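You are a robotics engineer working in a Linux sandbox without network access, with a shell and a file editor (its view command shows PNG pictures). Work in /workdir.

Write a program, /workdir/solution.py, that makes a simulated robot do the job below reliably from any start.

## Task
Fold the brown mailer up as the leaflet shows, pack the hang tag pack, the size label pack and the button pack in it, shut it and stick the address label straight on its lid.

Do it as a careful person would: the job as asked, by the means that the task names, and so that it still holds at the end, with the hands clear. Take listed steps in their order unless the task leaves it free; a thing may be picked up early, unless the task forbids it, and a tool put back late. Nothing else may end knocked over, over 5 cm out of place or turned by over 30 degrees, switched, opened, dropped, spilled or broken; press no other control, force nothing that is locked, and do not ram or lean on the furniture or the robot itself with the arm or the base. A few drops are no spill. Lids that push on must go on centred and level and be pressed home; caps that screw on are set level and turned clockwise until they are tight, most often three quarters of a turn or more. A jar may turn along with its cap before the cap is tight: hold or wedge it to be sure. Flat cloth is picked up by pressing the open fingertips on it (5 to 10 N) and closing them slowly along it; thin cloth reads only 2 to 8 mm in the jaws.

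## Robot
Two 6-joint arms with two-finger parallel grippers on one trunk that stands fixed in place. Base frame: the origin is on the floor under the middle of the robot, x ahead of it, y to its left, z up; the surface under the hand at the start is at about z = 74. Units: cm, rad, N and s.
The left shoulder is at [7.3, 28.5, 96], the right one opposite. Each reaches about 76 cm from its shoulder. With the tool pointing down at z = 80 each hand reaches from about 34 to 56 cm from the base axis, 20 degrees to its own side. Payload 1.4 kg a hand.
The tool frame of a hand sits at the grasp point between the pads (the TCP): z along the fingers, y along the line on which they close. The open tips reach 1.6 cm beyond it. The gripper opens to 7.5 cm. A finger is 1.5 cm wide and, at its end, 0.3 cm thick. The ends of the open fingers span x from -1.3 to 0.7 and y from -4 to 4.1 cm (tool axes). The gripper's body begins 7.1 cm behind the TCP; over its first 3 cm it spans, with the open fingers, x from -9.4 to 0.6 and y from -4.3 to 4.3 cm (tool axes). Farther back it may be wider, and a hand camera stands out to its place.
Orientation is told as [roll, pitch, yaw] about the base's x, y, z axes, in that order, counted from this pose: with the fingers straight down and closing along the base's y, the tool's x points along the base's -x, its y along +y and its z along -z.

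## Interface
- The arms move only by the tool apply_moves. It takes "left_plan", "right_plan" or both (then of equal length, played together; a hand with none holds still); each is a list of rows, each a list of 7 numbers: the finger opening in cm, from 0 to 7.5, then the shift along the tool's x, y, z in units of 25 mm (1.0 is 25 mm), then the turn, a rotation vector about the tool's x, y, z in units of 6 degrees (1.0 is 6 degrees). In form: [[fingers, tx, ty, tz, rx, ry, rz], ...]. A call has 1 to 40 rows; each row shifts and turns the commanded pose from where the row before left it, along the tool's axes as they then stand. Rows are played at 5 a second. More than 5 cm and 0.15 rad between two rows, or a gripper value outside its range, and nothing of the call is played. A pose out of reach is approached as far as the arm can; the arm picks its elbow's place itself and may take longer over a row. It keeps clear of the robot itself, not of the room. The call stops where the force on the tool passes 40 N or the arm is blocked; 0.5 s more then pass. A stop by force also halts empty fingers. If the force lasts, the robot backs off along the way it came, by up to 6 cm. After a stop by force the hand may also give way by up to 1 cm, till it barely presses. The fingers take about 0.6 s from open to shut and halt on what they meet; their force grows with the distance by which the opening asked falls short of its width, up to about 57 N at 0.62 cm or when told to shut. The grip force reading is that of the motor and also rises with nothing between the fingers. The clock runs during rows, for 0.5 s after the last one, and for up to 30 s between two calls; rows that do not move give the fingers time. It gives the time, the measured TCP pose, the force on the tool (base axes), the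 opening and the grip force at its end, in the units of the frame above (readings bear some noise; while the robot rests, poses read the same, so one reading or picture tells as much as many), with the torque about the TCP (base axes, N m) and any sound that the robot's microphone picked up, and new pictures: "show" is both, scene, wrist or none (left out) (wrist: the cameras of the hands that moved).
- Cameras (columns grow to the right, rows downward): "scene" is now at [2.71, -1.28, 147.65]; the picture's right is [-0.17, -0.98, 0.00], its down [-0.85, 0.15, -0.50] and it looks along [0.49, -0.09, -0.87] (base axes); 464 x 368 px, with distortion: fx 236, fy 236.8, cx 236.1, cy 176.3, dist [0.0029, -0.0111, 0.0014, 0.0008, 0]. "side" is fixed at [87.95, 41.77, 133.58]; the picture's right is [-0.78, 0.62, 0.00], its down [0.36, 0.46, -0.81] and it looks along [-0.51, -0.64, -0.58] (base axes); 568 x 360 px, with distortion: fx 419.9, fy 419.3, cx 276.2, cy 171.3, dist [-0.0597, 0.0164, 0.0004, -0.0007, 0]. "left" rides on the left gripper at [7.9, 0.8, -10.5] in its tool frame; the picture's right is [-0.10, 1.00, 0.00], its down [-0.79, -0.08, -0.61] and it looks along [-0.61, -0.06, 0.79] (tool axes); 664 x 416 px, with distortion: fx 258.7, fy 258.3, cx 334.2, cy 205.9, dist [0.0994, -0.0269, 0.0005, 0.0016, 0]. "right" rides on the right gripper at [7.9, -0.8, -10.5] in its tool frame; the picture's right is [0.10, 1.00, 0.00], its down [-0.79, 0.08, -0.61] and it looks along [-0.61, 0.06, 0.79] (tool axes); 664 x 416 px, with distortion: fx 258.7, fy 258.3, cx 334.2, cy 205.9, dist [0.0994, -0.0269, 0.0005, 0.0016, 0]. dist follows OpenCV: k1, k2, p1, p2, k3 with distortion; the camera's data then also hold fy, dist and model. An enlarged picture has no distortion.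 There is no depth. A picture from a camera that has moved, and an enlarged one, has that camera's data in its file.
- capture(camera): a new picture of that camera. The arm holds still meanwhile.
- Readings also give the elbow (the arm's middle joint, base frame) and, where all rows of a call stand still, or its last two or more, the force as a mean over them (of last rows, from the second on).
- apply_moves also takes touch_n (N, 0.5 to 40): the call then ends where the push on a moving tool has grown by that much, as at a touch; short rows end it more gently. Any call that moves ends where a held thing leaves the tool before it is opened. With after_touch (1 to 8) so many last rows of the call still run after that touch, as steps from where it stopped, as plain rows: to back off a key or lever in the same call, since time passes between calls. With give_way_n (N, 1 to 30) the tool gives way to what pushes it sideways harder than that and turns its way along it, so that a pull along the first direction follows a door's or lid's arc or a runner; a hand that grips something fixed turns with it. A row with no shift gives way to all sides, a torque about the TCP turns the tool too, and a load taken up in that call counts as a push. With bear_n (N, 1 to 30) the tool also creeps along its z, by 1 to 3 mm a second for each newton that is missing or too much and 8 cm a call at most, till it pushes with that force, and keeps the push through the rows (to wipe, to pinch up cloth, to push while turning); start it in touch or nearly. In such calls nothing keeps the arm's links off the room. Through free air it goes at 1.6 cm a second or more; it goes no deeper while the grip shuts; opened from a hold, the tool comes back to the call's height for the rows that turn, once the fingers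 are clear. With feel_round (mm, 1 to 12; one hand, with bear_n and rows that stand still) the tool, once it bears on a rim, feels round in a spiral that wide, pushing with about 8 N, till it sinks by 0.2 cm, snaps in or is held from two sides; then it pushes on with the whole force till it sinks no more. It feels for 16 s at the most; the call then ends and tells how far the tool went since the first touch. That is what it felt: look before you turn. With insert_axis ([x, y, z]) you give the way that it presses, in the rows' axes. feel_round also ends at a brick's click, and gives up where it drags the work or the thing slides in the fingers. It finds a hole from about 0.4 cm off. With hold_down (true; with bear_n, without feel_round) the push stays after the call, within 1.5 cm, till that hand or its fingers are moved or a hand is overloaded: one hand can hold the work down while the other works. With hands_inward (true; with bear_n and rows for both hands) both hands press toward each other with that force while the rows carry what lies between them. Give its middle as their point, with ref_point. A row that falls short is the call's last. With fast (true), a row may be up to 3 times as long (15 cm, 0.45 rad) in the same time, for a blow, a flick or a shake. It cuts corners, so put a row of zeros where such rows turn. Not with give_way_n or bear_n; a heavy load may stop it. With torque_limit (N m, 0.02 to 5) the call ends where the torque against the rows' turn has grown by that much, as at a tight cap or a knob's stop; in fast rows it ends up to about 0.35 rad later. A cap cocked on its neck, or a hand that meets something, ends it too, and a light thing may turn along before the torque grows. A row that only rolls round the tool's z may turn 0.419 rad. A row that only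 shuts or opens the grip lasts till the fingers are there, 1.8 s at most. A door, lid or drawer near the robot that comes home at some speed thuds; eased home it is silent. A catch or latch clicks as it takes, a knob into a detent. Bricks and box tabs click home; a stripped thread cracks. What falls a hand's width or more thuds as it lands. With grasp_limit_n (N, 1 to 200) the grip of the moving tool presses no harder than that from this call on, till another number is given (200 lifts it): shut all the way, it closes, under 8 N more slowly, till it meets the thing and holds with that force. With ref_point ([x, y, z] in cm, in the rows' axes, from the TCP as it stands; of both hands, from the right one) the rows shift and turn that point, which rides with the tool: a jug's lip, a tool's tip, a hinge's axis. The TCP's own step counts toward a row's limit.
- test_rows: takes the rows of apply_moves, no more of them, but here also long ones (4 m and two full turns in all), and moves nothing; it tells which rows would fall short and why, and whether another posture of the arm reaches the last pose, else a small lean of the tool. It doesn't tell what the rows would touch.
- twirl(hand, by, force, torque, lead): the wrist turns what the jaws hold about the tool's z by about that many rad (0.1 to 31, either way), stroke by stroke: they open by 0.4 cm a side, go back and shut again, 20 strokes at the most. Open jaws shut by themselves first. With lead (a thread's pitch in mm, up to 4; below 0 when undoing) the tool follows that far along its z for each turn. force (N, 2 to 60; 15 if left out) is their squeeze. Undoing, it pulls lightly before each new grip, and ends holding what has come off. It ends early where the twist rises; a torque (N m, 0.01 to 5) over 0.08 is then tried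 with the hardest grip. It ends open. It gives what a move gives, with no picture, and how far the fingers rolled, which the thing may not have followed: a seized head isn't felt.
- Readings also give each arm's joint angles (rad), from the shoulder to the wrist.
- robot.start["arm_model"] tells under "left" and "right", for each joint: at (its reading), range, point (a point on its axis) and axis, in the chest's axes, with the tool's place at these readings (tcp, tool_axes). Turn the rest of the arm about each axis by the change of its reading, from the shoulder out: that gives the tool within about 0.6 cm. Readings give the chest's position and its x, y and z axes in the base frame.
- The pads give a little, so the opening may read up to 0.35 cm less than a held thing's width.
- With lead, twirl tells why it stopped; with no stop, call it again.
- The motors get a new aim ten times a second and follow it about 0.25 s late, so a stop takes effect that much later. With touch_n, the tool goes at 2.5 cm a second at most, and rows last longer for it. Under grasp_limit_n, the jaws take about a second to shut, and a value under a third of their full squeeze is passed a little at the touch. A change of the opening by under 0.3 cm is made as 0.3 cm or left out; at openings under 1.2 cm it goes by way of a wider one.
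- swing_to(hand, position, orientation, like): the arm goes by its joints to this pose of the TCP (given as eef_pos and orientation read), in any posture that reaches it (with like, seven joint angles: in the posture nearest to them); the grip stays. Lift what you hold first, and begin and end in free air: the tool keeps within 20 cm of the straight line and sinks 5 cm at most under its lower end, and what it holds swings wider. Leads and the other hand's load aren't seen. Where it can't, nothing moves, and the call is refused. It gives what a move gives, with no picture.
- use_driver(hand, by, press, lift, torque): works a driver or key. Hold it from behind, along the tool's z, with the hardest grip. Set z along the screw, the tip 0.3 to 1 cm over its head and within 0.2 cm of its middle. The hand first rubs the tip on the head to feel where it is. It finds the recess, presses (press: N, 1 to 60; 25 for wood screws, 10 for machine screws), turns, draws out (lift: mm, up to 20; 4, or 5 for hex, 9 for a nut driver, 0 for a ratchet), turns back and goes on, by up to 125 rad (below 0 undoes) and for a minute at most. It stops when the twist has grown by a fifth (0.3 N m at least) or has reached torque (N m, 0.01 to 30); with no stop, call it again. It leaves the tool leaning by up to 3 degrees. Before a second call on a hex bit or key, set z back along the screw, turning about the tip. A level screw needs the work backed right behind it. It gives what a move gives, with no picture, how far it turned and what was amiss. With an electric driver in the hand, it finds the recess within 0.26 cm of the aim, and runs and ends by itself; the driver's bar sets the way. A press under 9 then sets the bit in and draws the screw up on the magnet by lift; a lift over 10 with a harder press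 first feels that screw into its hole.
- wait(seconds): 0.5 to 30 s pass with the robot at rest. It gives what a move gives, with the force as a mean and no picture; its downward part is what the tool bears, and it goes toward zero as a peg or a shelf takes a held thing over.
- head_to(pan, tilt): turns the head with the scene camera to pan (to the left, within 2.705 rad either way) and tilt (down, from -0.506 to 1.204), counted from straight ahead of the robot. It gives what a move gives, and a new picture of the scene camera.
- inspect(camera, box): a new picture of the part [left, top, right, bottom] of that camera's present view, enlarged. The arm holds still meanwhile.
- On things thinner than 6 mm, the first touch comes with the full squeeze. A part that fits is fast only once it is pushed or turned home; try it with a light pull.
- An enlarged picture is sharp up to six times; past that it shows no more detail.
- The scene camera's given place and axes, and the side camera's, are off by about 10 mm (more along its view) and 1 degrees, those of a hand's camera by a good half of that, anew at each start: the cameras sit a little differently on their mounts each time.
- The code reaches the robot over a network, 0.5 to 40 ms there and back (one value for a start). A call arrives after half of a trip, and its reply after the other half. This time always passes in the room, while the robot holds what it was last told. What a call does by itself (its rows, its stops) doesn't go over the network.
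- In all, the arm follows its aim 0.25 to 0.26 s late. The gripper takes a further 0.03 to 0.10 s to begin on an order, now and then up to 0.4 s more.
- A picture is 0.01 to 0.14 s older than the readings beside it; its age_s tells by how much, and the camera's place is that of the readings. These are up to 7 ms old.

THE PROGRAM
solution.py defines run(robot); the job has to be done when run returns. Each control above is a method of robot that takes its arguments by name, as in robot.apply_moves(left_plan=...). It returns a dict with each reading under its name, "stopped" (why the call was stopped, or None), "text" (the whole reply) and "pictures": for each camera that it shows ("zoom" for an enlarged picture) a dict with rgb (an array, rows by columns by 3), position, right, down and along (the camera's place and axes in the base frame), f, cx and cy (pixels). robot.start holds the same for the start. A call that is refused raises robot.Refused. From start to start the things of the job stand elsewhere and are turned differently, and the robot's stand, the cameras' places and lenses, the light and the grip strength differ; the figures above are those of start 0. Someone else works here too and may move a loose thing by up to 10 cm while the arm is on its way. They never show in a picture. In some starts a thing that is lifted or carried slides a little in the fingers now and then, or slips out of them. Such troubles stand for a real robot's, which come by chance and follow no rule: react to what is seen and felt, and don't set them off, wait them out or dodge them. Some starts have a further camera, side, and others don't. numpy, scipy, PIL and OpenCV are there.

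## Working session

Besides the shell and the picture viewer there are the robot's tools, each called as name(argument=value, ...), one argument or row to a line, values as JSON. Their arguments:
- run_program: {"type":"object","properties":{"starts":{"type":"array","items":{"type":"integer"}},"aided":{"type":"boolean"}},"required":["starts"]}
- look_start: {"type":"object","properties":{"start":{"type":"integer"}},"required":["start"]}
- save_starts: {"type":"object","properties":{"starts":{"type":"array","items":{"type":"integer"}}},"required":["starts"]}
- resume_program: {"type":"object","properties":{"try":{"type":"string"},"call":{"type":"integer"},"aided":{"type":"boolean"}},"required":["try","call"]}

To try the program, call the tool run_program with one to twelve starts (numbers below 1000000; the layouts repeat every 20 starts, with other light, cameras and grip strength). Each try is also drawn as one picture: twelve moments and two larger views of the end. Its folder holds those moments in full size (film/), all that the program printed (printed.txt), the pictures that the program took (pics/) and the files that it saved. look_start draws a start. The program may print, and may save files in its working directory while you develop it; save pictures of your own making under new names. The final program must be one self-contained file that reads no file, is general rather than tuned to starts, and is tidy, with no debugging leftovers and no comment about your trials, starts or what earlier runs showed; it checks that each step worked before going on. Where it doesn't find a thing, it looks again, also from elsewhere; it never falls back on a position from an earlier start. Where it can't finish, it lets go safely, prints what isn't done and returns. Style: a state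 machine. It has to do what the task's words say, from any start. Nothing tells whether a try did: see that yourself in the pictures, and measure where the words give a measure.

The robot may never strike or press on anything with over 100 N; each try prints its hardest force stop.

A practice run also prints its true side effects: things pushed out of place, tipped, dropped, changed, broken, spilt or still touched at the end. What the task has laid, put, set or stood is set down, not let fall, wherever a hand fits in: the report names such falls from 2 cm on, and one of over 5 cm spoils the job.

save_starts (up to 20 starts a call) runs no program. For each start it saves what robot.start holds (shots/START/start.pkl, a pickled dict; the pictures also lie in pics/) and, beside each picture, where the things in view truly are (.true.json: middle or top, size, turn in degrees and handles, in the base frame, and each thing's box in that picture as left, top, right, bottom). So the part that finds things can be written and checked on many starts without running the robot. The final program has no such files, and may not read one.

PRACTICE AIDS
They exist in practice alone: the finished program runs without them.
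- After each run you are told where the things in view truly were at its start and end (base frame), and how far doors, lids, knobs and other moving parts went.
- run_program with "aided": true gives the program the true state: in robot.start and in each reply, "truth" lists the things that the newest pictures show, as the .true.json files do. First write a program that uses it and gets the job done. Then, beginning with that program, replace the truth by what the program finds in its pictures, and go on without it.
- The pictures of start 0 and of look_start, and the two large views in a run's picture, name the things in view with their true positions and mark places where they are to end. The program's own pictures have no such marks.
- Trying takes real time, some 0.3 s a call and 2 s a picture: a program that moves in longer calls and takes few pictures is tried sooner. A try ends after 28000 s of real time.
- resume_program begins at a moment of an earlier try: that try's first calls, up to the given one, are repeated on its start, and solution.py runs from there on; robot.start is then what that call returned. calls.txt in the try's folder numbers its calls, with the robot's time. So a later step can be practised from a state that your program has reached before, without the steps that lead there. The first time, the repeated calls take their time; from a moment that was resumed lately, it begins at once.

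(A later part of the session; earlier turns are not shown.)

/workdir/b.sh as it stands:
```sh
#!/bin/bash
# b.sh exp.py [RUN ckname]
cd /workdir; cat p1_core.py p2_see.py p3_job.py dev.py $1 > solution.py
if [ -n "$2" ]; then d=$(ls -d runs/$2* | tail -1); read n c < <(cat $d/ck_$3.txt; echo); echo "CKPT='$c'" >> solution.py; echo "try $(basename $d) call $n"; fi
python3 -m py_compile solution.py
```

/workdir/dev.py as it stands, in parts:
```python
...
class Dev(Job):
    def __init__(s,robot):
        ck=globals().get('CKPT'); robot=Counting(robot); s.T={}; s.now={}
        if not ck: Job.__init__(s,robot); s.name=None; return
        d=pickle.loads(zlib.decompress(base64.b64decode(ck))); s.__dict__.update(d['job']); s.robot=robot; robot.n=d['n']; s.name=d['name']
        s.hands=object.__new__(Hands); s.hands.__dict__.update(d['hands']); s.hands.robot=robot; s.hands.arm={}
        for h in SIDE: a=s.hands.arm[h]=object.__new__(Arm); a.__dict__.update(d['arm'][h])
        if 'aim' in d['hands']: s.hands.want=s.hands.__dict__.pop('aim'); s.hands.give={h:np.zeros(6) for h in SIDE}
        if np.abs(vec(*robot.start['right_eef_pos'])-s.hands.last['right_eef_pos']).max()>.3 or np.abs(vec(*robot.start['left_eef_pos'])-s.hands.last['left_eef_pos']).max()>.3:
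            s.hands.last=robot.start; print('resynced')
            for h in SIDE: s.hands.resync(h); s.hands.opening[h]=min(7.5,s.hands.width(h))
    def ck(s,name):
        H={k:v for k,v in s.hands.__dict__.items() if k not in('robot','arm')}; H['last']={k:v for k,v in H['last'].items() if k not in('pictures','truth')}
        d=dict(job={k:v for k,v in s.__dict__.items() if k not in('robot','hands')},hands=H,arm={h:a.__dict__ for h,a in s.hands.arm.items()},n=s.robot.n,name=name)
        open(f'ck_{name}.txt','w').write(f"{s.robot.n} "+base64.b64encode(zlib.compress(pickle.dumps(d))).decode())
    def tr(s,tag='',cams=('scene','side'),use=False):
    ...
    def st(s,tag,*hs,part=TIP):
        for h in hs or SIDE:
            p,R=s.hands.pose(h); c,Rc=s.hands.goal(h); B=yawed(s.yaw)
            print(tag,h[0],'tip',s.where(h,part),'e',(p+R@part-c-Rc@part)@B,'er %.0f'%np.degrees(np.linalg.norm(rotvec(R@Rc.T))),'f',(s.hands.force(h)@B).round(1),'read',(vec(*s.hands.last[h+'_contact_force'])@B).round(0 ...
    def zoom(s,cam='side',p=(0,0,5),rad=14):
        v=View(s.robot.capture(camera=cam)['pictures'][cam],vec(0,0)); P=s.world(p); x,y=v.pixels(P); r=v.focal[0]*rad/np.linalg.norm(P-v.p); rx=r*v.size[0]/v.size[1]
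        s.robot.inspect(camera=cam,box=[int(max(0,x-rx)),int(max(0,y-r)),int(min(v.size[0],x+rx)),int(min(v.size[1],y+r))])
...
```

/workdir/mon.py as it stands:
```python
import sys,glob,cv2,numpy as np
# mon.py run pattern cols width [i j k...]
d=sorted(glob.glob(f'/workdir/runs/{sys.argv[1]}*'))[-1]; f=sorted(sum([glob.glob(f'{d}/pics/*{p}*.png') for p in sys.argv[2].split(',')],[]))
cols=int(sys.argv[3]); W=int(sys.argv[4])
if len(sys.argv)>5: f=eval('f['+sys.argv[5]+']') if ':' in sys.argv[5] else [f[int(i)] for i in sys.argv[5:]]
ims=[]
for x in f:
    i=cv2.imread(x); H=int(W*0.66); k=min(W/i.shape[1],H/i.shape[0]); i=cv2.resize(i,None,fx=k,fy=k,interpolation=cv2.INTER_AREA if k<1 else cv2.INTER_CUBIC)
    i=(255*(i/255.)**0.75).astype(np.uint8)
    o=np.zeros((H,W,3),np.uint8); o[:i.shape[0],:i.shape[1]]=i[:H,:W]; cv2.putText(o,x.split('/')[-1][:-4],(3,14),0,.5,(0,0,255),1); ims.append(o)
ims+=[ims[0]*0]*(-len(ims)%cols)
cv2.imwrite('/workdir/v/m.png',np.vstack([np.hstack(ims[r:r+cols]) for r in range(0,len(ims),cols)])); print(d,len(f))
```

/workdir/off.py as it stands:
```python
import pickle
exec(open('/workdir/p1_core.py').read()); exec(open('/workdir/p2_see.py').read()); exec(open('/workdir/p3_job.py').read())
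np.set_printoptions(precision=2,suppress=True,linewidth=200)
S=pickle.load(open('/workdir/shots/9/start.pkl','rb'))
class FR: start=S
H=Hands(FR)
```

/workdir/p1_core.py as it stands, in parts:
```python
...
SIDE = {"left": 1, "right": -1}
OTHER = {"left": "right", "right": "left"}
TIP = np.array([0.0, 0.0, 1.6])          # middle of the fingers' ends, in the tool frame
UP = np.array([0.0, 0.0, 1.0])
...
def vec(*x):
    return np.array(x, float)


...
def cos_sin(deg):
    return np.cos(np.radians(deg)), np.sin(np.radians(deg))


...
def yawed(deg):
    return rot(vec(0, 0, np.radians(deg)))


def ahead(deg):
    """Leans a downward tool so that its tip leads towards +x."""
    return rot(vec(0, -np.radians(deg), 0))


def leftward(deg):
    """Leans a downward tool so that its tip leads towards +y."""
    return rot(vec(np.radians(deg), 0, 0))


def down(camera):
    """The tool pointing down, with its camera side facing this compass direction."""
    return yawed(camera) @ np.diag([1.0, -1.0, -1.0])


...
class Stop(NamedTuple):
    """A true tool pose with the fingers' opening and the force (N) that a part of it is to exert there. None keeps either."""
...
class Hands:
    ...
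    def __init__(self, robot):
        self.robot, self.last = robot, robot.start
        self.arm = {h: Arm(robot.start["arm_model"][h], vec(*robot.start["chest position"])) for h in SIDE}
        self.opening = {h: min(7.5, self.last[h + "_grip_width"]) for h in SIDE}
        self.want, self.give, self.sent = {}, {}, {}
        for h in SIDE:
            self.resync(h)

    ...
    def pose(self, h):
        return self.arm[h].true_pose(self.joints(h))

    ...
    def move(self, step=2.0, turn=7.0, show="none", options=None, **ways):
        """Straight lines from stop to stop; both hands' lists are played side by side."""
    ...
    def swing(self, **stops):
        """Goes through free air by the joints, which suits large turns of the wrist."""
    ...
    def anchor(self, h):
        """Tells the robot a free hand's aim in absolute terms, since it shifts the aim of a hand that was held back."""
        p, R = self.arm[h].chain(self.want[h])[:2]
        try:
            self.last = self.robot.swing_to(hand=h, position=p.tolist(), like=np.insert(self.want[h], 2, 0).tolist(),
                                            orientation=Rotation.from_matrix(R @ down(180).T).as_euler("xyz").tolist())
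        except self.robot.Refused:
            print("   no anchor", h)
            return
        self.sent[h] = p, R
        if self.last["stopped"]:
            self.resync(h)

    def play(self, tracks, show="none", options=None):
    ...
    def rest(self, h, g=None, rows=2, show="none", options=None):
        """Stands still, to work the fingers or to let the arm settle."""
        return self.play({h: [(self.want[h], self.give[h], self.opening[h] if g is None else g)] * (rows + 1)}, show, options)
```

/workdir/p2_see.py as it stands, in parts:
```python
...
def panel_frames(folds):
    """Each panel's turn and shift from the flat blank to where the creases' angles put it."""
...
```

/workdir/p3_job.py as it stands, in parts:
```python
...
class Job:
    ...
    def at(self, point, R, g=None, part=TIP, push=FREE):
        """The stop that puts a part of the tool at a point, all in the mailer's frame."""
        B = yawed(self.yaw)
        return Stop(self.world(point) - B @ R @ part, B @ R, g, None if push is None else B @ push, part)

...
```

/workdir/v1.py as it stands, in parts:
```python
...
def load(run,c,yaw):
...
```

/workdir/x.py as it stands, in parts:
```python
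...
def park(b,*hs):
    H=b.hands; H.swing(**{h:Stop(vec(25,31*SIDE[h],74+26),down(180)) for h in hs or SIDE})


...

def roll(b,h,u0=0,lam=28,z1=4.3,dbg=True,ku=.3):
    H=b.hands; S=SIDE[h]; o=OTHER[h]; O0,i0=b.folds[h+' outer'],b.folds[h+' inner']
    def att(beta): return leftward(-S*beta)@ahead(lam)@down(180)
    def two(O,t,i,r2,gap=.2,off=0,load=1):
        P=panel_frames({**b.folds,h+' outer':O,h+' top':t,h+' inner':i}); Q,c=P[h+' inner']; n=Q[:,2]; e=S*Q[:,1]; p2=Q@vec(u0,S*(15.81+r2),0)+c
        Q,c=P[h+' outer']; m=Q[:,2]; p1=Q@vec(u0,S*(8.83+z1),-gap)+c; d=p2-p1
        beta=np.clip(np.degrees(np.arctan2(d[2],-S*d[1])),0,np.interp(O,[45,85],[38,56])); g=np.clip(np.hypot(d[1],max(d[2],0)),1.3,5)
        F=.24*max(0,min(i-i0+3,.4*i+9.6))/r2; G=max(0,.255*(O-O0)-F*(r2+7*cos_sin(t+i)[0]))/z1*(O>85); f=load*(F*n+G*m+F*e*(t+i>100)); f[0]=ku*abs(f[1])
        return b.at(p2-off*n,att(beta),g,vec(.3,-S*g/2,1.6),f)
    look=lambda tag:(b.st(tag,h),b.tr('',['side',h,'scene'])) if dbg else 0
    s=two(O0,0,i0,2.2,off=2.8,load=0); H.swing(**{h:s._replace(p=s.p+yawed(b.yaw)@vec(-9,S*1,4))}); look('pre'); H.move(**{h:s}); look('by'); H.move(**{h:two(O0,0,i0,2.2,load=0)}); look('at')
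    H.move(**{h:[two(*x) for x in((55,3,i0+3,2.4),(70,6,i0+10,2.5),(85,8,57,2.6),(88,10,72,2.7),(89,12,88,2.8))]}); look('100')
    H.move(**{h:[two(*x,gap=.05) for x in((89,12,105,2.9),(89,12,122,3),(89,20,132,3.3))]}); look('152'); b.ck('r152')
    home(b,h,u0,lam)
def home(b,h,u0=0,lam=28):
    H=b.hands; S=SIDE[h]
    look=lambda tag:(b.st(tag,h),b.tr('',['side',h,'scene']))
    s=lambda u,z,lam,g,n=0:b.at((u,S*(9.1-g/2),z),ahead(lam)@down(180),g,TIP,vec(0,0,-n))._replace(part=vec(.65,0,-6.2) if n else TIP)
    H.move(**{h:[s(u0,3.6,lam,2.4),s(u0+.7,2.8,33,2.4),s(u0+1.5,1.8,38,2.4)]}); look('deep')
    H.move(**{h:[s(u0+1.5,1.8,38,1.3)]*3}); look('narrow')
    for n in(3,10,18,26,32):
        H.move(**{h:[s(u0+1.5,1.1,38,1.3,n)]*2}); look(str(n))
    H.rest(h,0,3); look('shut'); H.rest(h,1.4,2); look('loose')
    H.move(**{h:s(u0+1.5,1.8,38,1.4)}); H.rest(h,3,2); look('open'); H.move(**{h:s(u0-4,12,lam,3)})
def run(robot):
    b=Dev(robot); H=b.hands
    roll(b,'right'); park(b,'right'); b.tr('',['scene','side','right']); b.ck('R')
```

resume_program(
  try="065_start9",
  call=539,
  aided=true,
)

```text
start 9: the program ran to its end; ended at 721 s after 70 calls; force stops 0; side effects: parcel left back ear is still touched; picture: runs/069_start9/film.png
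truly, at the start (base frame, cm): brown mailer middle [39.2, 0.7, 74.1], turned -84.0 degrees; hang tag pack middle [48.7, -31.8, 74.8], turned 155.0 degrees; brown mailer inside top [39.6, 0.7, 74.3], turned -84.0 degrees; size label pack middle [55.3, -17.5, 74.8], turned -117.0 degrees; button pack middle [30.2, -20.9, 74.8], turned -93.0 degrees; address label middle [50.1, 25.4, 81.5], turned -56.0 degrees; brown mailer left front ear middle [29.4, 10.7, 74.1], turned to -0.0 degrees (shut 90.0, open 0.0); brown mailer left outer wall middle [37.9, 12.6, 74.1], turned to -0.0 degrees (shut 90.0, open 0.0); brown mailer left wall top middle [37.5, 16.1, 74.1], turned to 0.0 degrees (shut 90.0, open 0.0); brown mailer right inner wall middle [41.2, -18.1, 74.1], turned to 0.0 degrees (shut 90.0, open 0.0); brown mailer front wall middle [30.4, -0.2, 74.1], turned to 0.0 degrees (shut 90.0, open 0.0); brown mailer left inner wall middle [37.1, 19.5, 74.1], turned to 0.0 degrees (shut 90.0, open 0.0); brown mailer right front ear middle [31.7, -11.2, 74.1], turned to -0.0 degrees (shut 90.0, open 0.0); brown mailer right wall top middle [40.8, -14.7, 74.1], turned to 0.0 degrees (shut 90.0, open 0.0); brown mailer right outer wall middle [40.4, -11.2, 74.1], turned to -0.0 degrees (shut 90.0, open 0.0); brown mailer left back ear middle [46.6, 12.5, 74.1], turned to 0.0 degrees (shut 90.0, open 0.0)
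truly, at the end (base frame, cm): brown mailer middle [39.4, -4.4, 74.1], turned -86.0 degrees; hang tag pack middle [48.7, -31.8, 74.8], turned 155.0 degrees; brown mailer inside top [39.8, -4.4, 74.3], turned -86.0 degrees; size label pack middle [55.5, -23.6, 74.8], turned -112.0 degrees; button pack middle [27.8, -24.1, 74.8], turned -94.0 degrees; address label middle [50.1, 25.4, 81.5], turned -56.0 degrees; brown mailer left back ear middle [42.2, 4.1, 77.3], turned to 94.0 degrees (shut 90.0, open 0.0); brown mailer left outer wall middle [38.6, 6.9, 76.1], turned to 37.3 degrees (shut 90.0, open 0.0); brown mailer left front ear middle [35.3, 3.9, 77.4], turned to 86.5 degrees (shut 90.0, open 0.0); brown mailer left wall top middle [38.4, 9.7, 78.2], turned to -0.8 degrees (shut 90.0, open 0.0); brown mailer left inner wall middle [38.3, 10.4, 81.4], turned to 44.3 degrees (shut 90.0, open 0.0); brown mailer left lid wing middle [45.1, 6.0, 86.0], turned to 0.2 degrees (shut 90.0, open 0.0); brown mailer back wall middle [45.3, -4.0, 77.3], turned to 86.1 degrees (shut 90.0, open 0.0); brown mailer front wall middle [33.4, -4.9, 77.2], turned to 83.1 degrees (shut 90.0, open 0.0); brown mailer lid middle [45.8, -4.0, 85.9], turned to 0.1 degrees (shut 90.0, open 0.0); brown mailer right back ear middle [43.4, -12.7, 77.3], turned to 89.4 degrees (shut 90.0, open 0.0)
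truly, parts that move: brown mailer left front ear turns from 90 (shut) to 0 (open) degrees: -0 at the start, -0 to 86.6 on the way, 86.5 at the end; brown mailer left outer wall turns from 90 (shut) to 0 (open) degrees: -0 at the start, -0 to 37.4 on the way, 37.3 at the end; brown mailer left wall top turns from 90 (shut) to 0 (open) degrees: 0 at the start, -0.8 to 0 on the way, -0.8 at the end; brown mailer right inner wall turns from 90 (shut) to 0 (open) degrees: 0 at the start, 0 to 134.5 on the way, 75 at the end; brown mailer front wall turns from 90 (shut) to 0 (open) degrees: 0 at the start, 0 to 83.1 on the way, 83.1 at the end; brown mailer left inner wall turns from 90 (shut) to 0 (open) degrees: 0 at the start, 0 to 44.3 on the way, 44.3 at the end; brown mailer right front ear turns from 90 (shut) to 0 (open) degrees: -0 at the start, -0 to 90.4 on the way, 86.1 at the end; brown mailer right wall top turns from 90 (shut) to 0 (open) degrees: 0 at the start, -0.9 to 70.6 on the way, 39 at the end
.29 -7.34  4.35] e [ 0.02  0.71 -0.07] er 2 f [ 0.8  2.3 -4.6] read [-3. -4.  5.] g 2.08
>>  ([39.3, -4.2, 74.1], 5.0, 0) lfe=87 rfe=90 lbe=94 rbe=90 lo=37 lt=-1 li=44 ro=90 rt=17 ri=134
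deep r tip [ 2.05 -7.56  3.04] e [0.55 0.34 1.24] er 1 f [ 4.5  0.1 -8. ] read [-1. -1.  6.] g 2.46
>>  ([39.7, -4.4, 74.1], 7.0, 0) lfe=87 rfe=90 lbe=92 rbe=90 lo=37 lt=-1 li=44 ro=90 rt=26 ri=131
   STOP 565 stopped in row 3 (right hand): the held thing left the tool; the commanded pose is now the measured one
narrow r tip [ 2.07 -8.24  2.76] e [0.57 0.21 0.96] er 1 f [ 2.6  0.4 -5.6] read [-1. -1.  4.] g 1.31
>>  ([39.7, -4.5, 74.1], 6.0, 0) lfe=87 rfe=90 lbe=92 rbe=90 lo=37 lt=-1 li=44 ro=90 rt=51 ri=123
3 r tip [ 2.22 -8.2   1.97] e [0.72 0.24 0.87] er 2 f [ 1.6  0.1 -6.5] read [-1. -0.  5.] g 1.31
>>  ([39.7, -4.5, 74.1], 6.0, 0) lfe=87 rfe=90 lbe=92 rbe=90 lo=37 lt=-1 li=44 ro=90 rt=52 ri=122
   STOP 574 stopped in row 1 (right hand): the held thing left the tool; the commanded pose is now the measured one
10 r tip [ 1.9  -8.3   1.33] e [0.4  0.15 0.23] er 1 f [ 0.8 -0.3 -9. ] read [1. 0. 8.] g 1.28
>>  ([39.7, -4.6, 74.1], 6.0, 0) lfe=87 rfe=90 lbe=92 rbe=90 lo=37 lt=-1 li=44 ro=90 rt=55 ri=121
18 r tip [ 1.87 -8.4   1.25] e [0.37 0.05 0.15] er 1 f [  2.1  -0.5 -16.2] read [-1.  1. 17.] g 1.28
>>  ([39.7, -4.6, 74.1], 6.0, 0) lfe=87 rfe=90 lbe=92 rbe=90 lo=37 lt=-1 li=44 ro=90 rt=59 ri=117
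26 r tip [ 1.52 -8.54  0.94] e [ 0.02 -0.09 -0.16] er 1 f [  3.   -0.6 -23.1] read [-1. -1. 25.] g 1.25
>>  ([39.7, -4.6, 74.1], 6.0, 0) lfe=87 rfe=90 lbe=92 rbe=90 lo=37 lt=-1 li=44 ro=90 rt=70 ri=107
32 r tip [ 1.27 -8.59  0.58] e [-0.23 -0.14 -0.52] er 1 f [  2.5  -1.  -26.5] read [-3. -2. 31.] g 1.25
>>  ([39.7, -4.6, 74.1], 6.0, 0) lfe=87 rfe=90 lbe=92 rbe=90 lo=37 lt=-1 li=44 ro=90 rt=71 ri=106
shut r tip [ 1.31 -8.73  0.61] e [-0.19 -0.28 -0.49] er 1 f [  2.6  -0.8 -26.7] read [-1. -1. 30.] g 0.86
>>  ([39.7, -4.5, 74.1], 6.0, 0) lfe=87 rfe=90 lbe=92 rbe=90 lo=37 lt=-1 li=44 ro=90 rt=70 ri=110
loose r tip [ 1.33 -8.61  0.61] e [-0.17 -0.16 -0.49] er 1 f [  2.3  -1.  -26.3] read [-2. -1. 31.] g 1.47
>>  ([39.7, -4.5, 74.1], 6.0, 0) lfe=87 rfe=90 lbe=92 rbe=90 lo=37 lt=-1 li=44 ro=90 rt=70 ri=108
open r tip [ 1.33 -8.28  1.6 ] e [-0.17  0.12 -0.2 ] er 1 f [-0.3 -0.5  1.2] read [-1.  0. -1.] g 2.98
>>  ([39.7, -4.5, 74.1], 6.0, 0) lfe=87 rfe=89 lbe=92 rbe=90 lo=37 lt=-1 li=44 ro=90 rt=56 ri=112
>>  ([39.4, -4.4, 74.1], 4.0, 0) F=83 B=86 lfe=86 lbe=94 rbe=89 lo=37 lt=-1 li=44
```

```bash
cd /workdir && python3 - <<'E'
s=open('xl.py').read()
a=s.index("def home(b"); 
s=s[:a]+'''def home(b,h,u0=0,lam=28):
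    H=b.hands; S=SIDE[h]; P=vec(.65,0,-6.2)
    look=lambda tag:(b.st(tag,h),b.tr('',['side',h]))
    s=lambda u,z,lam,g,n=0:b.at((u,S*(9.1-g/2),z),ahead(lam)@down(180),g,TIP,vec(0,0,-n))._replace(part=P if n else TIP)
    H.move(**{h:[s(u0,3.9,lam,2.4),s(u0+1.5,3.5,37,2.2),s(u0+3,3,45,2)]}); look('deep')
    H.move(**{h:[s(u0+3,3,45,1.3)]*3}); look('narrow')
    for n in(10,20,26,30,34,37):
        H.move(**{h:[s(u0+3,1.8,45,1.3,n)]*2}); look(str(n))
    b.zoom('side',(0,S*8,4),7)
    H.rest(h,0,3); look('shut'); H.rest(h,1.4,2); look('loose')
    H.move(**{h:s(u0+3,2.5,45,1.4)}); H.rest(h,3,2); look('open'); H.move(**{h:s(u0-4,12,lam,3)})
'''
open('xl.py','w').write(s)
E
cat > x1.py <<'E'
def run(robot):
    b=Dev(robot); H=b.hands
    home(b,'right'); park(b,'right'); b.tr('',['scene','side','right']); b.ck('R')
E
cat xl.py x1.py > x.py; ./b.sh x.py 069 r152; python3 mon.py 069 right 3 560 -8:-2
```

```text
try 069_start9 call 560
/workdir/runs/069_start9 6
```

View /workdir/v/m.png

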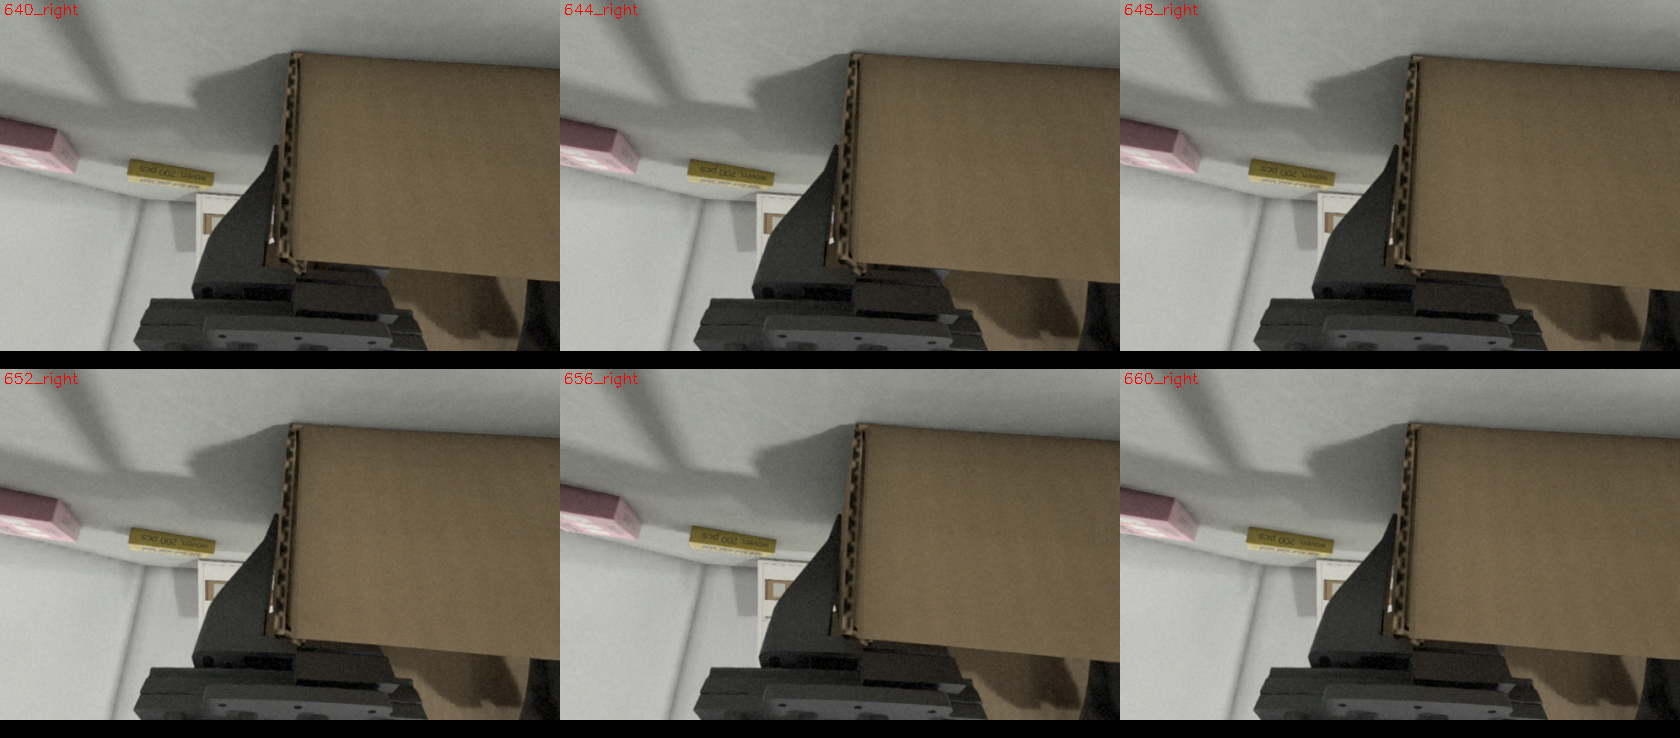

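resume_program(
  try="069_start9",
  call=560,
  aided=true,
)

```text
start 9: the program ran to its end; ended at 720 s after 43 calls; force stops 0; side effects: parcel left back ear is still touched; picture: runs/070_start9/film.png
truly, at the start (base frame, cm): brown mailer middle [39.2, 0.7, 74.1], turned -84.0 degrees; hang tag pack middle [48.7, -31.8, 74.8], turned 155.0 degrees; brown mailer inside top [39.6, 0.7, 74.3], turned -84.0 degrees; size label pack middle [55.3, -17.5, 74.8], turned -117.0 degrees; button pack middle [30.2, -20.9, 74.8], turned -93.0 degrees; address label middle [50.1, 25.4, 81.5], turned -56.0 degrees; brown mailer left front ear middle [29.4, 10.7, 74.1], turned to -0.0 degrees (shut 90.0, open 0.0); brown mailer left outer wall middle [37.9, 12.6, 74.1], turned to -0.0 degrees (shut 90.0, open 0.0); brown mailer left wall top middle [37.5, 16.1, 74.1], turned to 0.0 degrees (shut 90.0, open 0.0); brown mailer right inner wall middle [41.2, -18.1, 74.1], turned to 0.0 degrees (shut 90.0, open 0.0); brown mailer front wall middle [30.4, -0.2, 74.1], turned to 0.0 degrees (shut 90.0, open 0.0); brown mailer left inner wall middle [37.1, 19.5, 74.1], turned to 0.0 degrees (shut 90.0, open 0.0); brown mailer right front ear middle [31.7, -11.2, 74.1], turned to -0.0 degrees (shut 90.0, open 0.0); brown mailer right wall top middle [40.8, -14.7, 74.1], turned to 0.0 degrees (shut 90.0, open 0.0); brown mailer right outer wall middle [40.4, -11.2, 74.1], turned to -0.0 degrees (shut 90.0, open 0.0); brown mailer left back ear middle [46.6, 12.5, 74.1], turned to 0.0 degrees (shut 90.0, open 0.0)
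truly, at the end (base frame, cm): brown mailer middle [40.5, -4.7, 74.2], turned -80.0 degrees; hang tag pack middle [48.7, -31.8, 74.8], turned 155.0 degrees; brown mailer inside top [40.9, -4.6, 74.3], turned -80.0 degrees; size label pack middle [55.5, -23.6, 74.8], turned -112.0 degrees; button pack middle [27.8, -24.1, 74.8], turned -94.0 degrees; address label middle [50.1, 25.4, 81.5], turned -56.0 degrees; brown mailer left back ear middle [42.3, 4.3, 77.3], turned to 88.7 degrees (shut 90.0, open 0.0); brown mailer left outer wall middle [38.5, 6.5, 76.1], turned to 37.3 degrees (shut 90.0, open 0.0); brown mailer left front ear middle [35.8, 3.3, 77.3], turned to 86.6 degrees (shut 90.0, open 0.0); brown mailer left wall top middle [38.0, 9.2, 78.2], turned to -0.8 degrees (shut 90.0, open 0.0); brown mailer left inner wall middle [37.9, 10.0, 81.4], turned to 44.3 degrees (shut 90.0, open 0.0); brown mailer left lid wing middle [45.0, 6.3, 86.0], turned to 0.2 degrees (shut 90.0, open 0.0); brown mailer back wall middle [46.3, -3.6, 77.3], turned to 86.6 degrees (shut 90.0, open 0.0); brown mailer front wall middle [34.9, -5.7, 77.3], turned to 87.9 degrees (shut 90.0, open 0.0); brown mailer lid middle [46.8, -3.5, 85.9], turned to 0.1 degrees (shut 90.0, open 0.0); brown mailer right inner wall middle [42.0, -12.7, 77.4], turned to 89.5 degrees (shut 90.0, open 0.0)
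truly, parts that move: brown mailer left front ear turns from 90 (shut) to 0 (open) degrees: -0 at the start, -0 to 86.6 on the way, 86.6 at the end; brown mailer left outer wall turns from 90 (shut) to 0 (open) degrees: -0 at the start, -0 to 37.4 on the way, 37.3 at the end; brown mailer left wall top turns from 90 (shut) to 0 (open) degrees: 0 at the start, -0.8 to 0 on the way, -0.8 at the end; brown mailer right inner wall turns from 90 (shut) to 0 (open) degrees: 0 at the start, 0 to 134.5 on the way, 89.5 at the end; brown mailer front wall turns from 90 (shut) to 0 (open) degrees: 0 at the start, 0 to 87.9 on the way, 87.9 at the end; brown mailer left inner wall turns from 90 (shut) to 0 (open) degrees: 0 at the start, 0 to 44.3 on the way, 44.3 at the end; brown mailer right front ear turns from 90 (shut) to 0 (open) degrees: -0 at the start, -0 to 90.4 on the way, 89.5 at the end; brown mailer right wall top turns from 90 (shut) to 0 (open) degrees: 0 at the start, -0.9 to 91.1 on the way, 89.9 at the end
deep r tip [ 3.14 -8.13  3.96] e [ 0.14 -0.03  0.96] er 1 f [ 6.3  0.5 -8.4] read [-7. -2.  8.] g 2.02
>>  ([40.5, -4.6, 74.1], 11.0, 0) lfe=87 rfe=90 lbe=88 rbe=90 lo=37 lt=-1 li=44 ro=90 rt=31 ri=130
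narrow r tip [ 3.19 -8.35  3.87] e [0.19 0.1  0.87] er 1 f [ 5.8  0.6 -7.6] read [-2. -2.  6.] g 1.41
>>  ([40.5, -4.6, 74.1], 11.0, 0) lfe=87 rfe=90 lbe=88 rbe=90 lo=37 lt=-1 li=44 ro=90 rt=46 ri=125
10 r tip [ 3.48 -8.29  2.15] e [0.48 0.16 0.35] er 2 f [-0.5 -0.4 -8.2] read [-2. -1. 13.] g 1.38
>>  ([40.5, -4.6, 74.1], 11.0, 0) lfe=87 rfe=90 lbe=88 rbe=90 lo=37 lt=-1 li=44 ro=90 rt=53 ri=122
20 r tip [ 3.37 -8.32  2.09] e [0.37 0.13 0.29] er 2 f [  1.9  -0.7 -17.6] read [-3. -2. 22.] g 1.34
>>  ([40.5, -4.6, 74.1], 11.0, 0) lfe=87 rfe=90 lbe=88 rbe=90 lo=37 lt=-1 li=44 ro=90 rt=54 ri=122
26 r tip [ 3.03 -8.55  1.65] e [ 0.03 -0.1  -0.15] er 1 f [  2.3  -0.8 -21.7] read [-3. -2. 25.] g 1.34
>>  ([40.5, -4.6, 74.1], 11.0, 0) lfe=87 rfe=90 lbe=88 rbe=90 lo=37 lt=-1 li=44 ro=90 rt=55 ri=121
30 r tip [ 2.8  -8.63  1.45] e [-0.2  -0.18 -0.35] er 1 f [  3.   -0.9 -25.2] read [-2. -2. 29.] g 1.31
>>  ([40.5, -4.6, 74.1], 11.0, 0) lfe=87 rfe=90 lbe=88 rbe=90 lo=37 lt=-1 li=44 ro=90 rt=56 ri=120
   STOP 579 stopped in row 2 (right hand): the held thing left the tool; the commanded pose is now the measured one
   SOUND 579 heard: click, click
34 r tip [ 2.93 -8.92  1.2 ] e [-0.07 -0.47 -0.6 ] er 1 f [  0.4  -1.2 -25. ] read [ 0.  0. 31.] g 1.28
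>>  ([40.6, -4.6, 74.1], 11.0, 0) lfe=87 rfe=90 lbe=88 rbe=90 lo=37 lt=-1 li=44 ro=90 rt=82 ri=98
37 r tip [ 2.87 -8.79  1.16] e [-0.13 -0.34 -0.64] er 1 f [  0.5  -1.4 -27.4] read [ 2. -2. 32.] g 1.28
>>  ([40.6, -4.6, 74.1], 11.0, 0) lfe=87 rfe=90 lbe=88 rbe=90 lo=37 lt=-1 li=44 ro=90 rt=90 ri=91
shut r tip [ 2.84 -8.79  1.15] e [-0.16 -0.34 -0.65] er 3 f [  0.3  -1.7 -27.5] read [ 0. -2. 32.] g 0.93
>>  ([40.6, -4.6, 74.1], 11.0, 0) lfe=87 rfe=90 lbe=88 rbe=90 lo=37 lt=-1 li=44 ro=90 rt=90 ri=90
loose r tip [ 2.9  -8.79  1.14] e [-0.1  -0.35 -0.66] er 2 f [  0.1  -1.4 -27.1] read [ 1. -0. 33.] g 1.44
>>  ([40.6, -4.6, 74.1], 11.0, 0) lfe=87 rfe=90 lbe=88 rbe=90 lo=37 lt=-1 li=44 ro=90 rt=91 ri=88
open r tip [ 2.14 -8.71  1.57] e [-0.86 -0.31 -0.93] er 3 f [ 1.1 -0.1  1.9] read [ 1. -0.  1.] g 3.04
>>  ([40.6, -4.6, 74.2], 10.0, 0) lfe=87 rfe=90 lbe=89 rbe=90 lo=37 lt=-1 li=44 ro=90 rt=90 ri=90
>>  ([40.5, -4.7, 74.2], 10.0, 0) F=88 B=87 lfe=87 lbe=89 lo=37 lt=-1 li=44 ri=90
```

```bash
cd /workdir
cat > t.py <<'E'
from off import *
import json,glob
for i in range(20):
    T={}
    for f in glob.glob(f'shots/{i}/pics/*.true.json'):
        for t in json.load(open(f))['things']: T[t['name']]=t
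    o=f'{i:2d} '; t=T['brown mailer']; o+=f"box {t['centre'][:2]} {t['yaw']+90:.0f} "
    t=T.get('address label')
    if t:
        B=yawed(t['yaw']+90); c=vec(*t['centre'])+B@vec(4.4,0,0); P=np.array([c+B@vec(a*6,b*5.9,0) for a in(-1,1) for b in(-1,1)])[:,:2]
        o+=f"label {t['centre'][:2]} {t['yaw']+90:.0f} fx {P[:,0].min():.0f} fy {P[:,1].min():.0f} at x {P[P[:,1].argmin(),0]:.0f} "
    for n in ['hang tag pack','size label pack','button pack']:
        t=T.get(n); o+= f"| {t['centre'][0]:.0f},{t['centre'][1]:.0f} {t['yaw']:.0f} " if t else '| - '
    print(o)
E
python3 t.py
```

```text
 0 box [36.6, -10.0] -10 label [55.2, 16.0] 24 fx 51 fy 10 at x 56 | 48,-45 -17 | 52,-33 96 | 42,-34 -129 
 1 box [36.6, 4.3] 3 label [49.5, 27.3] -17 fx 46 fy 19 at x 58 | 54,-18 172 | 41,-36 -42 | 58,-32 170 
 2 box [25.5, -2.3] -6 label [46.4, 27.2] -19 fx 43 fy 18 at x 54 | 39,-33 47 | 52,-31 -74 | 24,-34 -62 
 3 box [34.1, -11.2] 8 label [43.8, 24.6] -7 fx 41 fy 17 at x 53 | 39,-41 157 | 51,-29 -43 | 22,-33 -121 
 4 box [38.0, -3.7] -37 label [52.1, 21.1] -6 fx 50 fy 14 at x 62 | 47,-35 -75 | 65,-29 131 | 36,-32 -118 
 5 box [33.2, 3.2] -15 label [46.8, 27.4] 23 fx 43 fy 21 at x 48 | 58,-18 -118 | 41,-28 16 | 29,-24 23 
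 6 box [42.5, 4.9] -1 label [51.5, 26.0] -10 fx 49 fy 18 at x 61 | 54,-18 -93 | 64,-17 109 | 43,-37 -13 
 7 box [44.1, 2.3] 2 label [60.1, 31.6] -26 fx 56 fy 22 at x 67 | 51,-30 -30 | 60,-17 -83 | 32,-20 162 
 8 box [39.3, 2.0] 7 label [51.5, 24.6] -6 fx 49 fy 18 at x 61 | 46,-34 -62 | 58,-24 -120 | 67,-19 32 
 9 box [39.2, 0.7] 6 label [50.1, 25.4] 34 fx 45 fy 20 at x 52 | 49,-32 155 | 55,-18 -117 | 30,-21 -93 
10 box [38.8, 2.1] 1 label [56.8, 24.7] 27 fx 53 fy 19 at x 58 | 52,-22 55 | 52,-33 134 | 35,-28 -106 
11 box [51.0, -2.3] 120 label [58.3, 26.5] 0 fx 57 fy 21 at x 57 | 46,-31 -24 | 65,-25 -66 | 32,-25 102 
12 box [43.3, 2.2] -5 label [50.5, 25.9] 36 fx 46 fy 20 at x 53 | 50,-26 -69 | 60,-19 42 | 30,-30 -67 
13 box [26.7, 4.0] -5 label [50.3, 24.2] 30 fx 46 fy 18 at x 52 | 30,-31 45 | 52,-17 117 | 38,-19 73 
14 box [41.5, -3.3] 11 label [54.2, 25.5] 37 fx 49 fy 20 at x 56 | 58,-29 -165 | 74,-25 171 | 38,-34 111 
15 box [31.3, -1.1] -4 label [52.9, 27.6] 24 fx 49 fy 22 at x 54 | 40,-29 -95 | 50,-24 9 | 56,-35 73 
16 box [38.9, 0.1] 16 label [54.8, 28.9] 16 fx 52 fy 23 at x 55 | 61,-14 -13 | 54,-37 -85 | 36,-26 -64 
17 box [25.3, 1.1] 1 label [49.9, 25.8] 15 fx 47 fy 20 at x 50 | 59,-18 -172 | 46,-37 10 | 43,-22 34 
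18 box [33.7, 3.9] -7 label [50.9, 26.5] -1 fx 49 fy 20 at x 61 | 46,-35 18 | 53,-20 -31 | 36,-38 -109 
19 box [34.7, -0.9] 20 label [49.0, 27.0] -3 fx 47 fy 21 at x 59 | 55,-35 83 | 46,-32 4 | 55,-16 143 
```

```bash
cd /workdir && python3 - <<'E'
s=open('p1_core.py').read()
s=s.replace('''                if self.last["stopped"]:
                    break
            else:''','''                self.clicks += self.last["text"].count("click")
                if self.last["stopped"]:
                    break
            else:''').replace("self.want, self.give, self.sent = {}, {}, {}","self.want, self.give, self.sent, self.clicks = {}, {}, {}, 0")
open('p1_core.py','w').write(s)
s=open('dev.py').read()
s=s.replace("s.hands.robot=robot; s.hands.arm={}","s.hands.robot=robot; s.hands.arm={}; s.hands.clicks=0")
open('dev.py','w').write(s)
s=open('xl.py').read()
s=s[:s.index('def roll(')]
s+='''def roll(b,h,u0=2.5,lam=43,z1=4.3,dbg=True,ku=.2):
    H=b.hands; S=SIDE[h]; o=OTHER[h]; O0,i0=b.folds[h+' outer'],b.folds[h+' inner']; P=vec(.65,0,-6.2)
    def att(beta): return leftward(-S*beta)@ahead(lam)@down(180)
    def two(O,t,i,r2,gap=.2,off=0,load=1):
        P=panel_frames({**b.folds,h+' outer':O,h+' top':t,h+' inner':i}); Q,c=P[h+' inner']; n=Q[:,2]; e=S*Q[:,1]; p2=Q@vec(u0,S*(15.81+r2),0)+c
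        Q,c=P[h+' outer']; m=Q[:,2]; p1=Q@vec(u0,S*(8.83+z1),-gap)+c; d=p2-p1
        beta=np.clip(np.degrees(np.arctan2(d[2],-S*d[1])),0,np.interp(O,[45,85],[38,56])); g=np.clip(np.hypot(d[1],max(d[2],0)),1.3,5)
        F=.24*max(0,min(i-i0+3,.4*i+9.6))/r2; G=max(0,.255*(O-O0)-F*(r2+7*cos_sin(t+i)[0]))/z1*(O>85); f=load*(F*n+G*m); f[0]=ku*abs(f[1])
        return b.at(p2-off*n,att(beta),g,vec(.3,-S*g/2,1.6),f)
    look=lambda tag:(b.st(tag,h),b.tr('',['side',h])) if dbg else 0
    s=two(O0,0,i0,2.4,off=2.8,load=0); H.swing(**{h:s._replace(p=s.p+yawed(b.yaw)@vec(-10,S*1,5))}); H.move(**{h:[s,two(O0,0,i0,2.4,load=0)]}); look('at')
    H.move(**{h:[two(*x) for x in((55,3,i0+3,2.4),(70,6,i0+10,2.5),(85,8,60,2.6),(88,10,74,2.7),(89,12,88,2.8))]}); look('100')
    H.move(**{h:[two(*x,gap=.1) for x in((89,12,105,2.9),(89,12,122,3),(89,20,132,3.2))]}); look('152')
    s=lambda z,g,n=0:b.at((u0,S*(9.2-g/2),z),att(0),g,TIP,vec(0,-S*.2*n,-n))._replace(part=P if n else TIP)
    H.move(**{h:[s(3.5,2),s(3,1.6),s(2.6,1.3),s(2,1.3,8)]}); look('deep'); H.clicks=0
    for n in(20,25,30,33,36,39):
        H.move(**{h:[s(1.7,1.3,n)]*2}); look(str(n))
        if H.clicks>=2: break
    H.move(**{h:s(1.7,1.3,3)}); H.move(**{h:s(2.5,1.3)}); H.move(**{h:b.at((u0,S*8.5,2.5),att(0),3)}); look('open'); H.move(**{h:b.at((u0-7,S*8.5,10),att(0),3)})
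def hold_wall(b,h,n=10,lam=35):
    H=b.hands; S=SIDE[h]; f=lambda z,g,n=0:b.at((1-(z-3)*.7,S*8.5,z),ahead(lam)@down(180),g,TIP,-n*UP)
    H.swing(**{h:f(10,3.5)}); H.move(**{h:f(3,3.5)}); H.rest(h,0,2); H.move(**{h:f(3,0,n)}); b.st('wall',h)
def let_go(b,h,g=3,back=9):
    H=b.hands; p,R=H.pose(h); H.move(**{h:Stop(p,R)}); H.rest(h,g,2); H.move(**{h:Stop(p-back*R[:,2],R)})
'''
open('xl.py','w').write(s)
E
cat > x1.py <<'E'
def run(robot):
    b=Dev(robot); H=b.hands
    roll(b,'right'); let_go(b,'left'); park(b); b.tr('',['scene','side','right','left'],True); b.ck('R')
    hold_wall(b,'right'); roll(b,'left'); let_go(b,'right'); park(b); b.tr('',['scene','side','right','left'],True); b.ck('L'); b.zoom('scene')
E
cat xl.py x1.py > x.py; ./b.sh x.py 065 B
```

```text
try 065_start9 call 539
```

resume_program(
  try="065_start9",
  call=539,
  aided=true,
)

```text
start 9: the program ran to its end; ended at 763 s after 106 calls; force stops 0; side effects: none; picture: runs/071_start9/film.png
truly, at the start (base frame, cm): brown mailer middle [39.2, 0.7, 74.1], turned -84.0 degrees; hang tag pack middle [48.7, -31.8, 74.8], turned 155.0 degrees; brown mailer inside top [39.6, 0.7, 74.3], turned -84.0 degrees; size label pack middle [55.3, -17.5, 74.8], turned -117.0 degrees; button pack middle [30.2, -20.9, 74.8], turned -93.0 degrees; address label middle [50.1, 25.4, 81.5], turned -56.0 degrees; brown mailer left front ear middle [29.4, 10.7, 74.1], turned to -0.0 degrees (shut 90.0, open 0.0); brown mailer left outer wall middle [37.9, 12.6, 74.1], turned to -0.0 degrees (shut 90.0, open 0.0); brown mailer left wall top middle [37.5, 16.1, 74.1], turned to 0.0 degrees (shut 90.0, open 0.0); brown mailer right inner wall middle [41.2, -18.1, 74.1], turned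 to 0.0 degrees (shut 90.0, open 0.0); brown mailer front wall middle [30.4, -0.2, 74.1], turned to 0.0 degrees (shut 90.0, open 0.0); brown mailer left inner wall middle [37.1, 19.5, 74.1], turned to 0.0 degrees (shut 90.0, open 0.0); brown mailer right front ear middle [31.7, -11.2, 74.1], turned to -0.0 degrees (shut 90.0, open 0.0); brown mailer right wall top middle [40.8, -14.7, 74.1], turned to 0.0 degrees (shut 90.0, open 0.0); brown mailer right outer wall middle [40.4, -11.2, 74.1], turned to -0.0 degrees (shut 90.0, open 0.0); brown mailer left back ear middle [46.6, 12.5, 74.1], turned to 0.0 degrees (shut 90.0, open 0.0)
truly, at the end (base frame, cm): brown mailer middle [37.3, 3.9, 77.8], turned -125.0 degrees; hang tag pack middle [48.7, -31.8, 74.8], turned 155.0 degrees; size label pack middle [55.5, -23.6, 74.8], turned -112.0 degrees; button pack middle [27.8, -24.1, 74.8], turned -94.0 degrees; address label middle [50.1, 25.4, 81.5], turned -56.0 degrees; brown mailer left front ear middle [41.8, 11.4, 82.6], turned to 86.1 degrees (shut 90.0, open 0.0); brown mailer front wall middle [35.2, 5.4, 84.1], turned to 83.9 degrees (shut 90.0, open 0.0); brown mailer right wall top middle [32.8, -8.5, 81.8], turned to 37.7 degrees (shut 90.0, open 0.0); brown mailer right inner wall middle [35.2, -6.6, 82.9], turned to 71.3 degrees (shut 90.0, open 0.0); brown mailer left outer wall middle [44.8, 12.0, 79.6], turned to 48.8 degrees (shut 90.0, open 0.0); brown mailer left wall top middle [47.4, 12.8, 81.7], turned to 32.3 degrees (shut 90.0, open 0.0); yellow t-shirt middle [36.0, 52.3, 76.6], its own corners (two of the hem, then the upper outer ends) [[41.6, 56.8, 76.0], [41.3, 53.6, 74.5], [35.7, 55.1, 74.5], [41.4, 41.9, 74.5]], the middle of its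 top edge [32.6, 50.7, 74.8], 23% lying open; brown mailer left inner wall middle [46.8, 9.9, 83.0], turned to 72.1 degrees (shut 90.0, open 0.0); brown mailer right outer wall middle [32.4, -5.9, 79.7], turned to 50.9 degrees (shut 90.0, open 0.0); brown mailer right front ear middle [31.9, -2.9, 82.6], turned to 86.5 degrees (shut 90.0, open 0.0); label feeder middle [53.6, 27.8, 77.7], turned -56.0 degrees
truly, parts that move: brown mailer left front ear turns from 90 (shut) to 0 (open) degrees: -0 at the start, -0 to 109.2 on the way, 86.1 at the end; brown mailer left outer wall turns from 90 (shut) to 0 (open) degrees: -0 at the start, -0 to 92.1 on the way, 48.8 at the end; brown mailer left wall top turns from 90 (shut) to 0 (open) degrees: 0 at the start, -0.8 to 59.8 on the way, 32.3 at the end; brown mailer right inner wall turns from 90 (shut) to 0 (open) degrees: 0 at the start, 0 to 134.5 on the way, 71.3 at the end; brown mailer front wall turns from 90 (shut) to 0 (open) degrees: 0 at the start, 0 to 84.8 on the way, 83.9 at the end; brown mailer left inner wall turns from 90 (shut) to 0 (open) degrees: 0 at the start, 0 to 127.8 on the way, 72.1 at the end; brown mailer right front ear turns from 90 (shut) to 0 (open) degrees: -0 at the start, -0 to 109.7 on the way, 86.5 at the end; brown mailer right wall top turns from 90 (shut) to 0 (open) degrees: 0 at the start, 0 to 70.7 on the way, 37.7 at the end
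.95  7.06] e [-2.32  1.55  4.06] er 4 f [ 12.9   6.4 -38.5] read [-1. -0.  2.] g 0.26
at l tip [ 3.84 18.13  6.15] e [1.12 1.14 0.82] er 3 f [-0.4 -1.7 -2.2] read [2. 3. 1.] g 4.9
>>  ([36.9, 4.0, 76.8], -19.0, 27) F=83 lfe=84 rfe=109 lbe=85 rbe=89 lo=54 li=51 ro=82 rt=38 ri=72
100 l tip [4.63 9.42 6.75] e [1.91 1.65 0.95] er 6 f [-2.1 -3.2 -4.7] read [-0.  6.  3.] g 3.9
>>  ([37.0, 3.3, 76.8], -19.0, 26) F=83 B=38 lfe=109 rfe=110 lbe=92 lo=92 lt=9 li=111 ro=82 rt=38 ri=72
152 l tip [4.68 9.35 6.29] e [1.96 1.26 1.71] er 6 f [-1.5 -4.3 -4. ] read [1. 6. 4.] g 2.3
>>  ([37.1, 3.0, 76.8], -20.0, 26) F=83 B=37 lfe=92 rfe=110 lbe=90 lo=91 lt=20 li=128 ro=83 rt=38 ri=72
deep l tip [5.63 8.92 5.84] e [3.13 0.37 3.84] er 10 f [ 11.7  -2.6 -20.8] read [-8.  5. 24.] g 1.5
>>  ([37.7, 1.8, 76.8], -21.0, 23) F=84 B=37 lfe=90 rfe=104 lbe=90 lo=90 lt=36 li=126 ro=83 rt=38 ri=72
20 l tip [5.43 8.7  4.67] e [2.93 0.15 2.97] er 9 f [  6.5  -3.5 -24.1] read [-6.  6. 26.] g 1.41
>>  ([37.8, 1.7, 76.7], -21.0, 21) F=84 B=36 lfe=90 rfe=102 lbe=90 lo=90 lt=44 li=124 ro=83 rt=38 ri=72
25 l tip [4.97 8.58 4.14] e [2.46 0.03 2.43] er 8 f [  6.8  -3.7 -27.1] read [-7.  7. 30.] g 1.38
>>  ([37.8, 1.7, 76.7], -21.0, 19) F=85 B=36 lfe=90 rfe=102 lbe=90 lo=90 lt=48 li=123 ro=82 rt=38 ri=72
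30 l tip [3.94 8.56 2.79] e [1.44 0.01 1.09] er 6 f [  2.6  -4.  -26.7] read [-5.  6. 29.] g 1.44
>>  ([37.8, 1.5, 76.5], -20.0, 14) F=84 B=36 lfe=90 rfe=88 lbe=90 lo=90 lt=54 li=123 ro=80 rt=38 ri=72
33 l tip [3.62 8.49 2.39] e [ 1.12 -0.06  0.69] er 6 f [  1.8  -4.2 -27.4] read [-2.  7. 29.] g 1.41
>>  ([37.8, 1.5, 76.5], -20.0, 13) F=84 B=36 lfe=90 rfe=88 lbe=90 lo=90 lt=57 li=122 ro=80 rt=38 ri=72
36 l tip [3.62 8.48 2.38] e [ 1.12 -0.07  0.68] er 6 f [  2.3  -4.5 -29.8] read [-1.  7. 29.] g 1.41
>>  ([37.8, 1.4, 76.5], -20.0, 13) F=84 B=36 lfe=90 rfe=88 lbe=90 lo=90 lt=58 li=121 ro=80 rt=38 ri=72
39 l tip [3.63 8.46 2.37] e [ 1.13 -0.09  0.67] er 6 f [  2.7  -4.9 -32. ] read [-0.  6. 28.] g 1.38
>>  ([37.8, 1.4, 76.5], -20.0, 13) F=84 B=36 lfe=90 rfe=88 lbe=90 lo=90 lt=58 li=121 ro=80 rt=38 ri=72
   STOP 627 stopped in row 9 (left hand): the held thing left the tool; the commanded pose is now the measured one
open l tip [4.54 8.63 4.23] e [2.04 0.13 1.73] er 5 f [-2.4  0.1 -2. ] read [ 1. -0. -0.] g 3.01
>>  ([37.6, 1.4, 76.4], -22.0, 14) F=84 B=36 lfe=89 rfe=92 lbe=89 lo=89 lt=48 li=112 ro=81 rt=38 ri=71
>>  ([37.3, 3.9, 77.8], -35.0, 40) F=84 lfe=86 rfe=86 lo=49 lt=32 li=72 ro=51 rt=38 ri=71
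```

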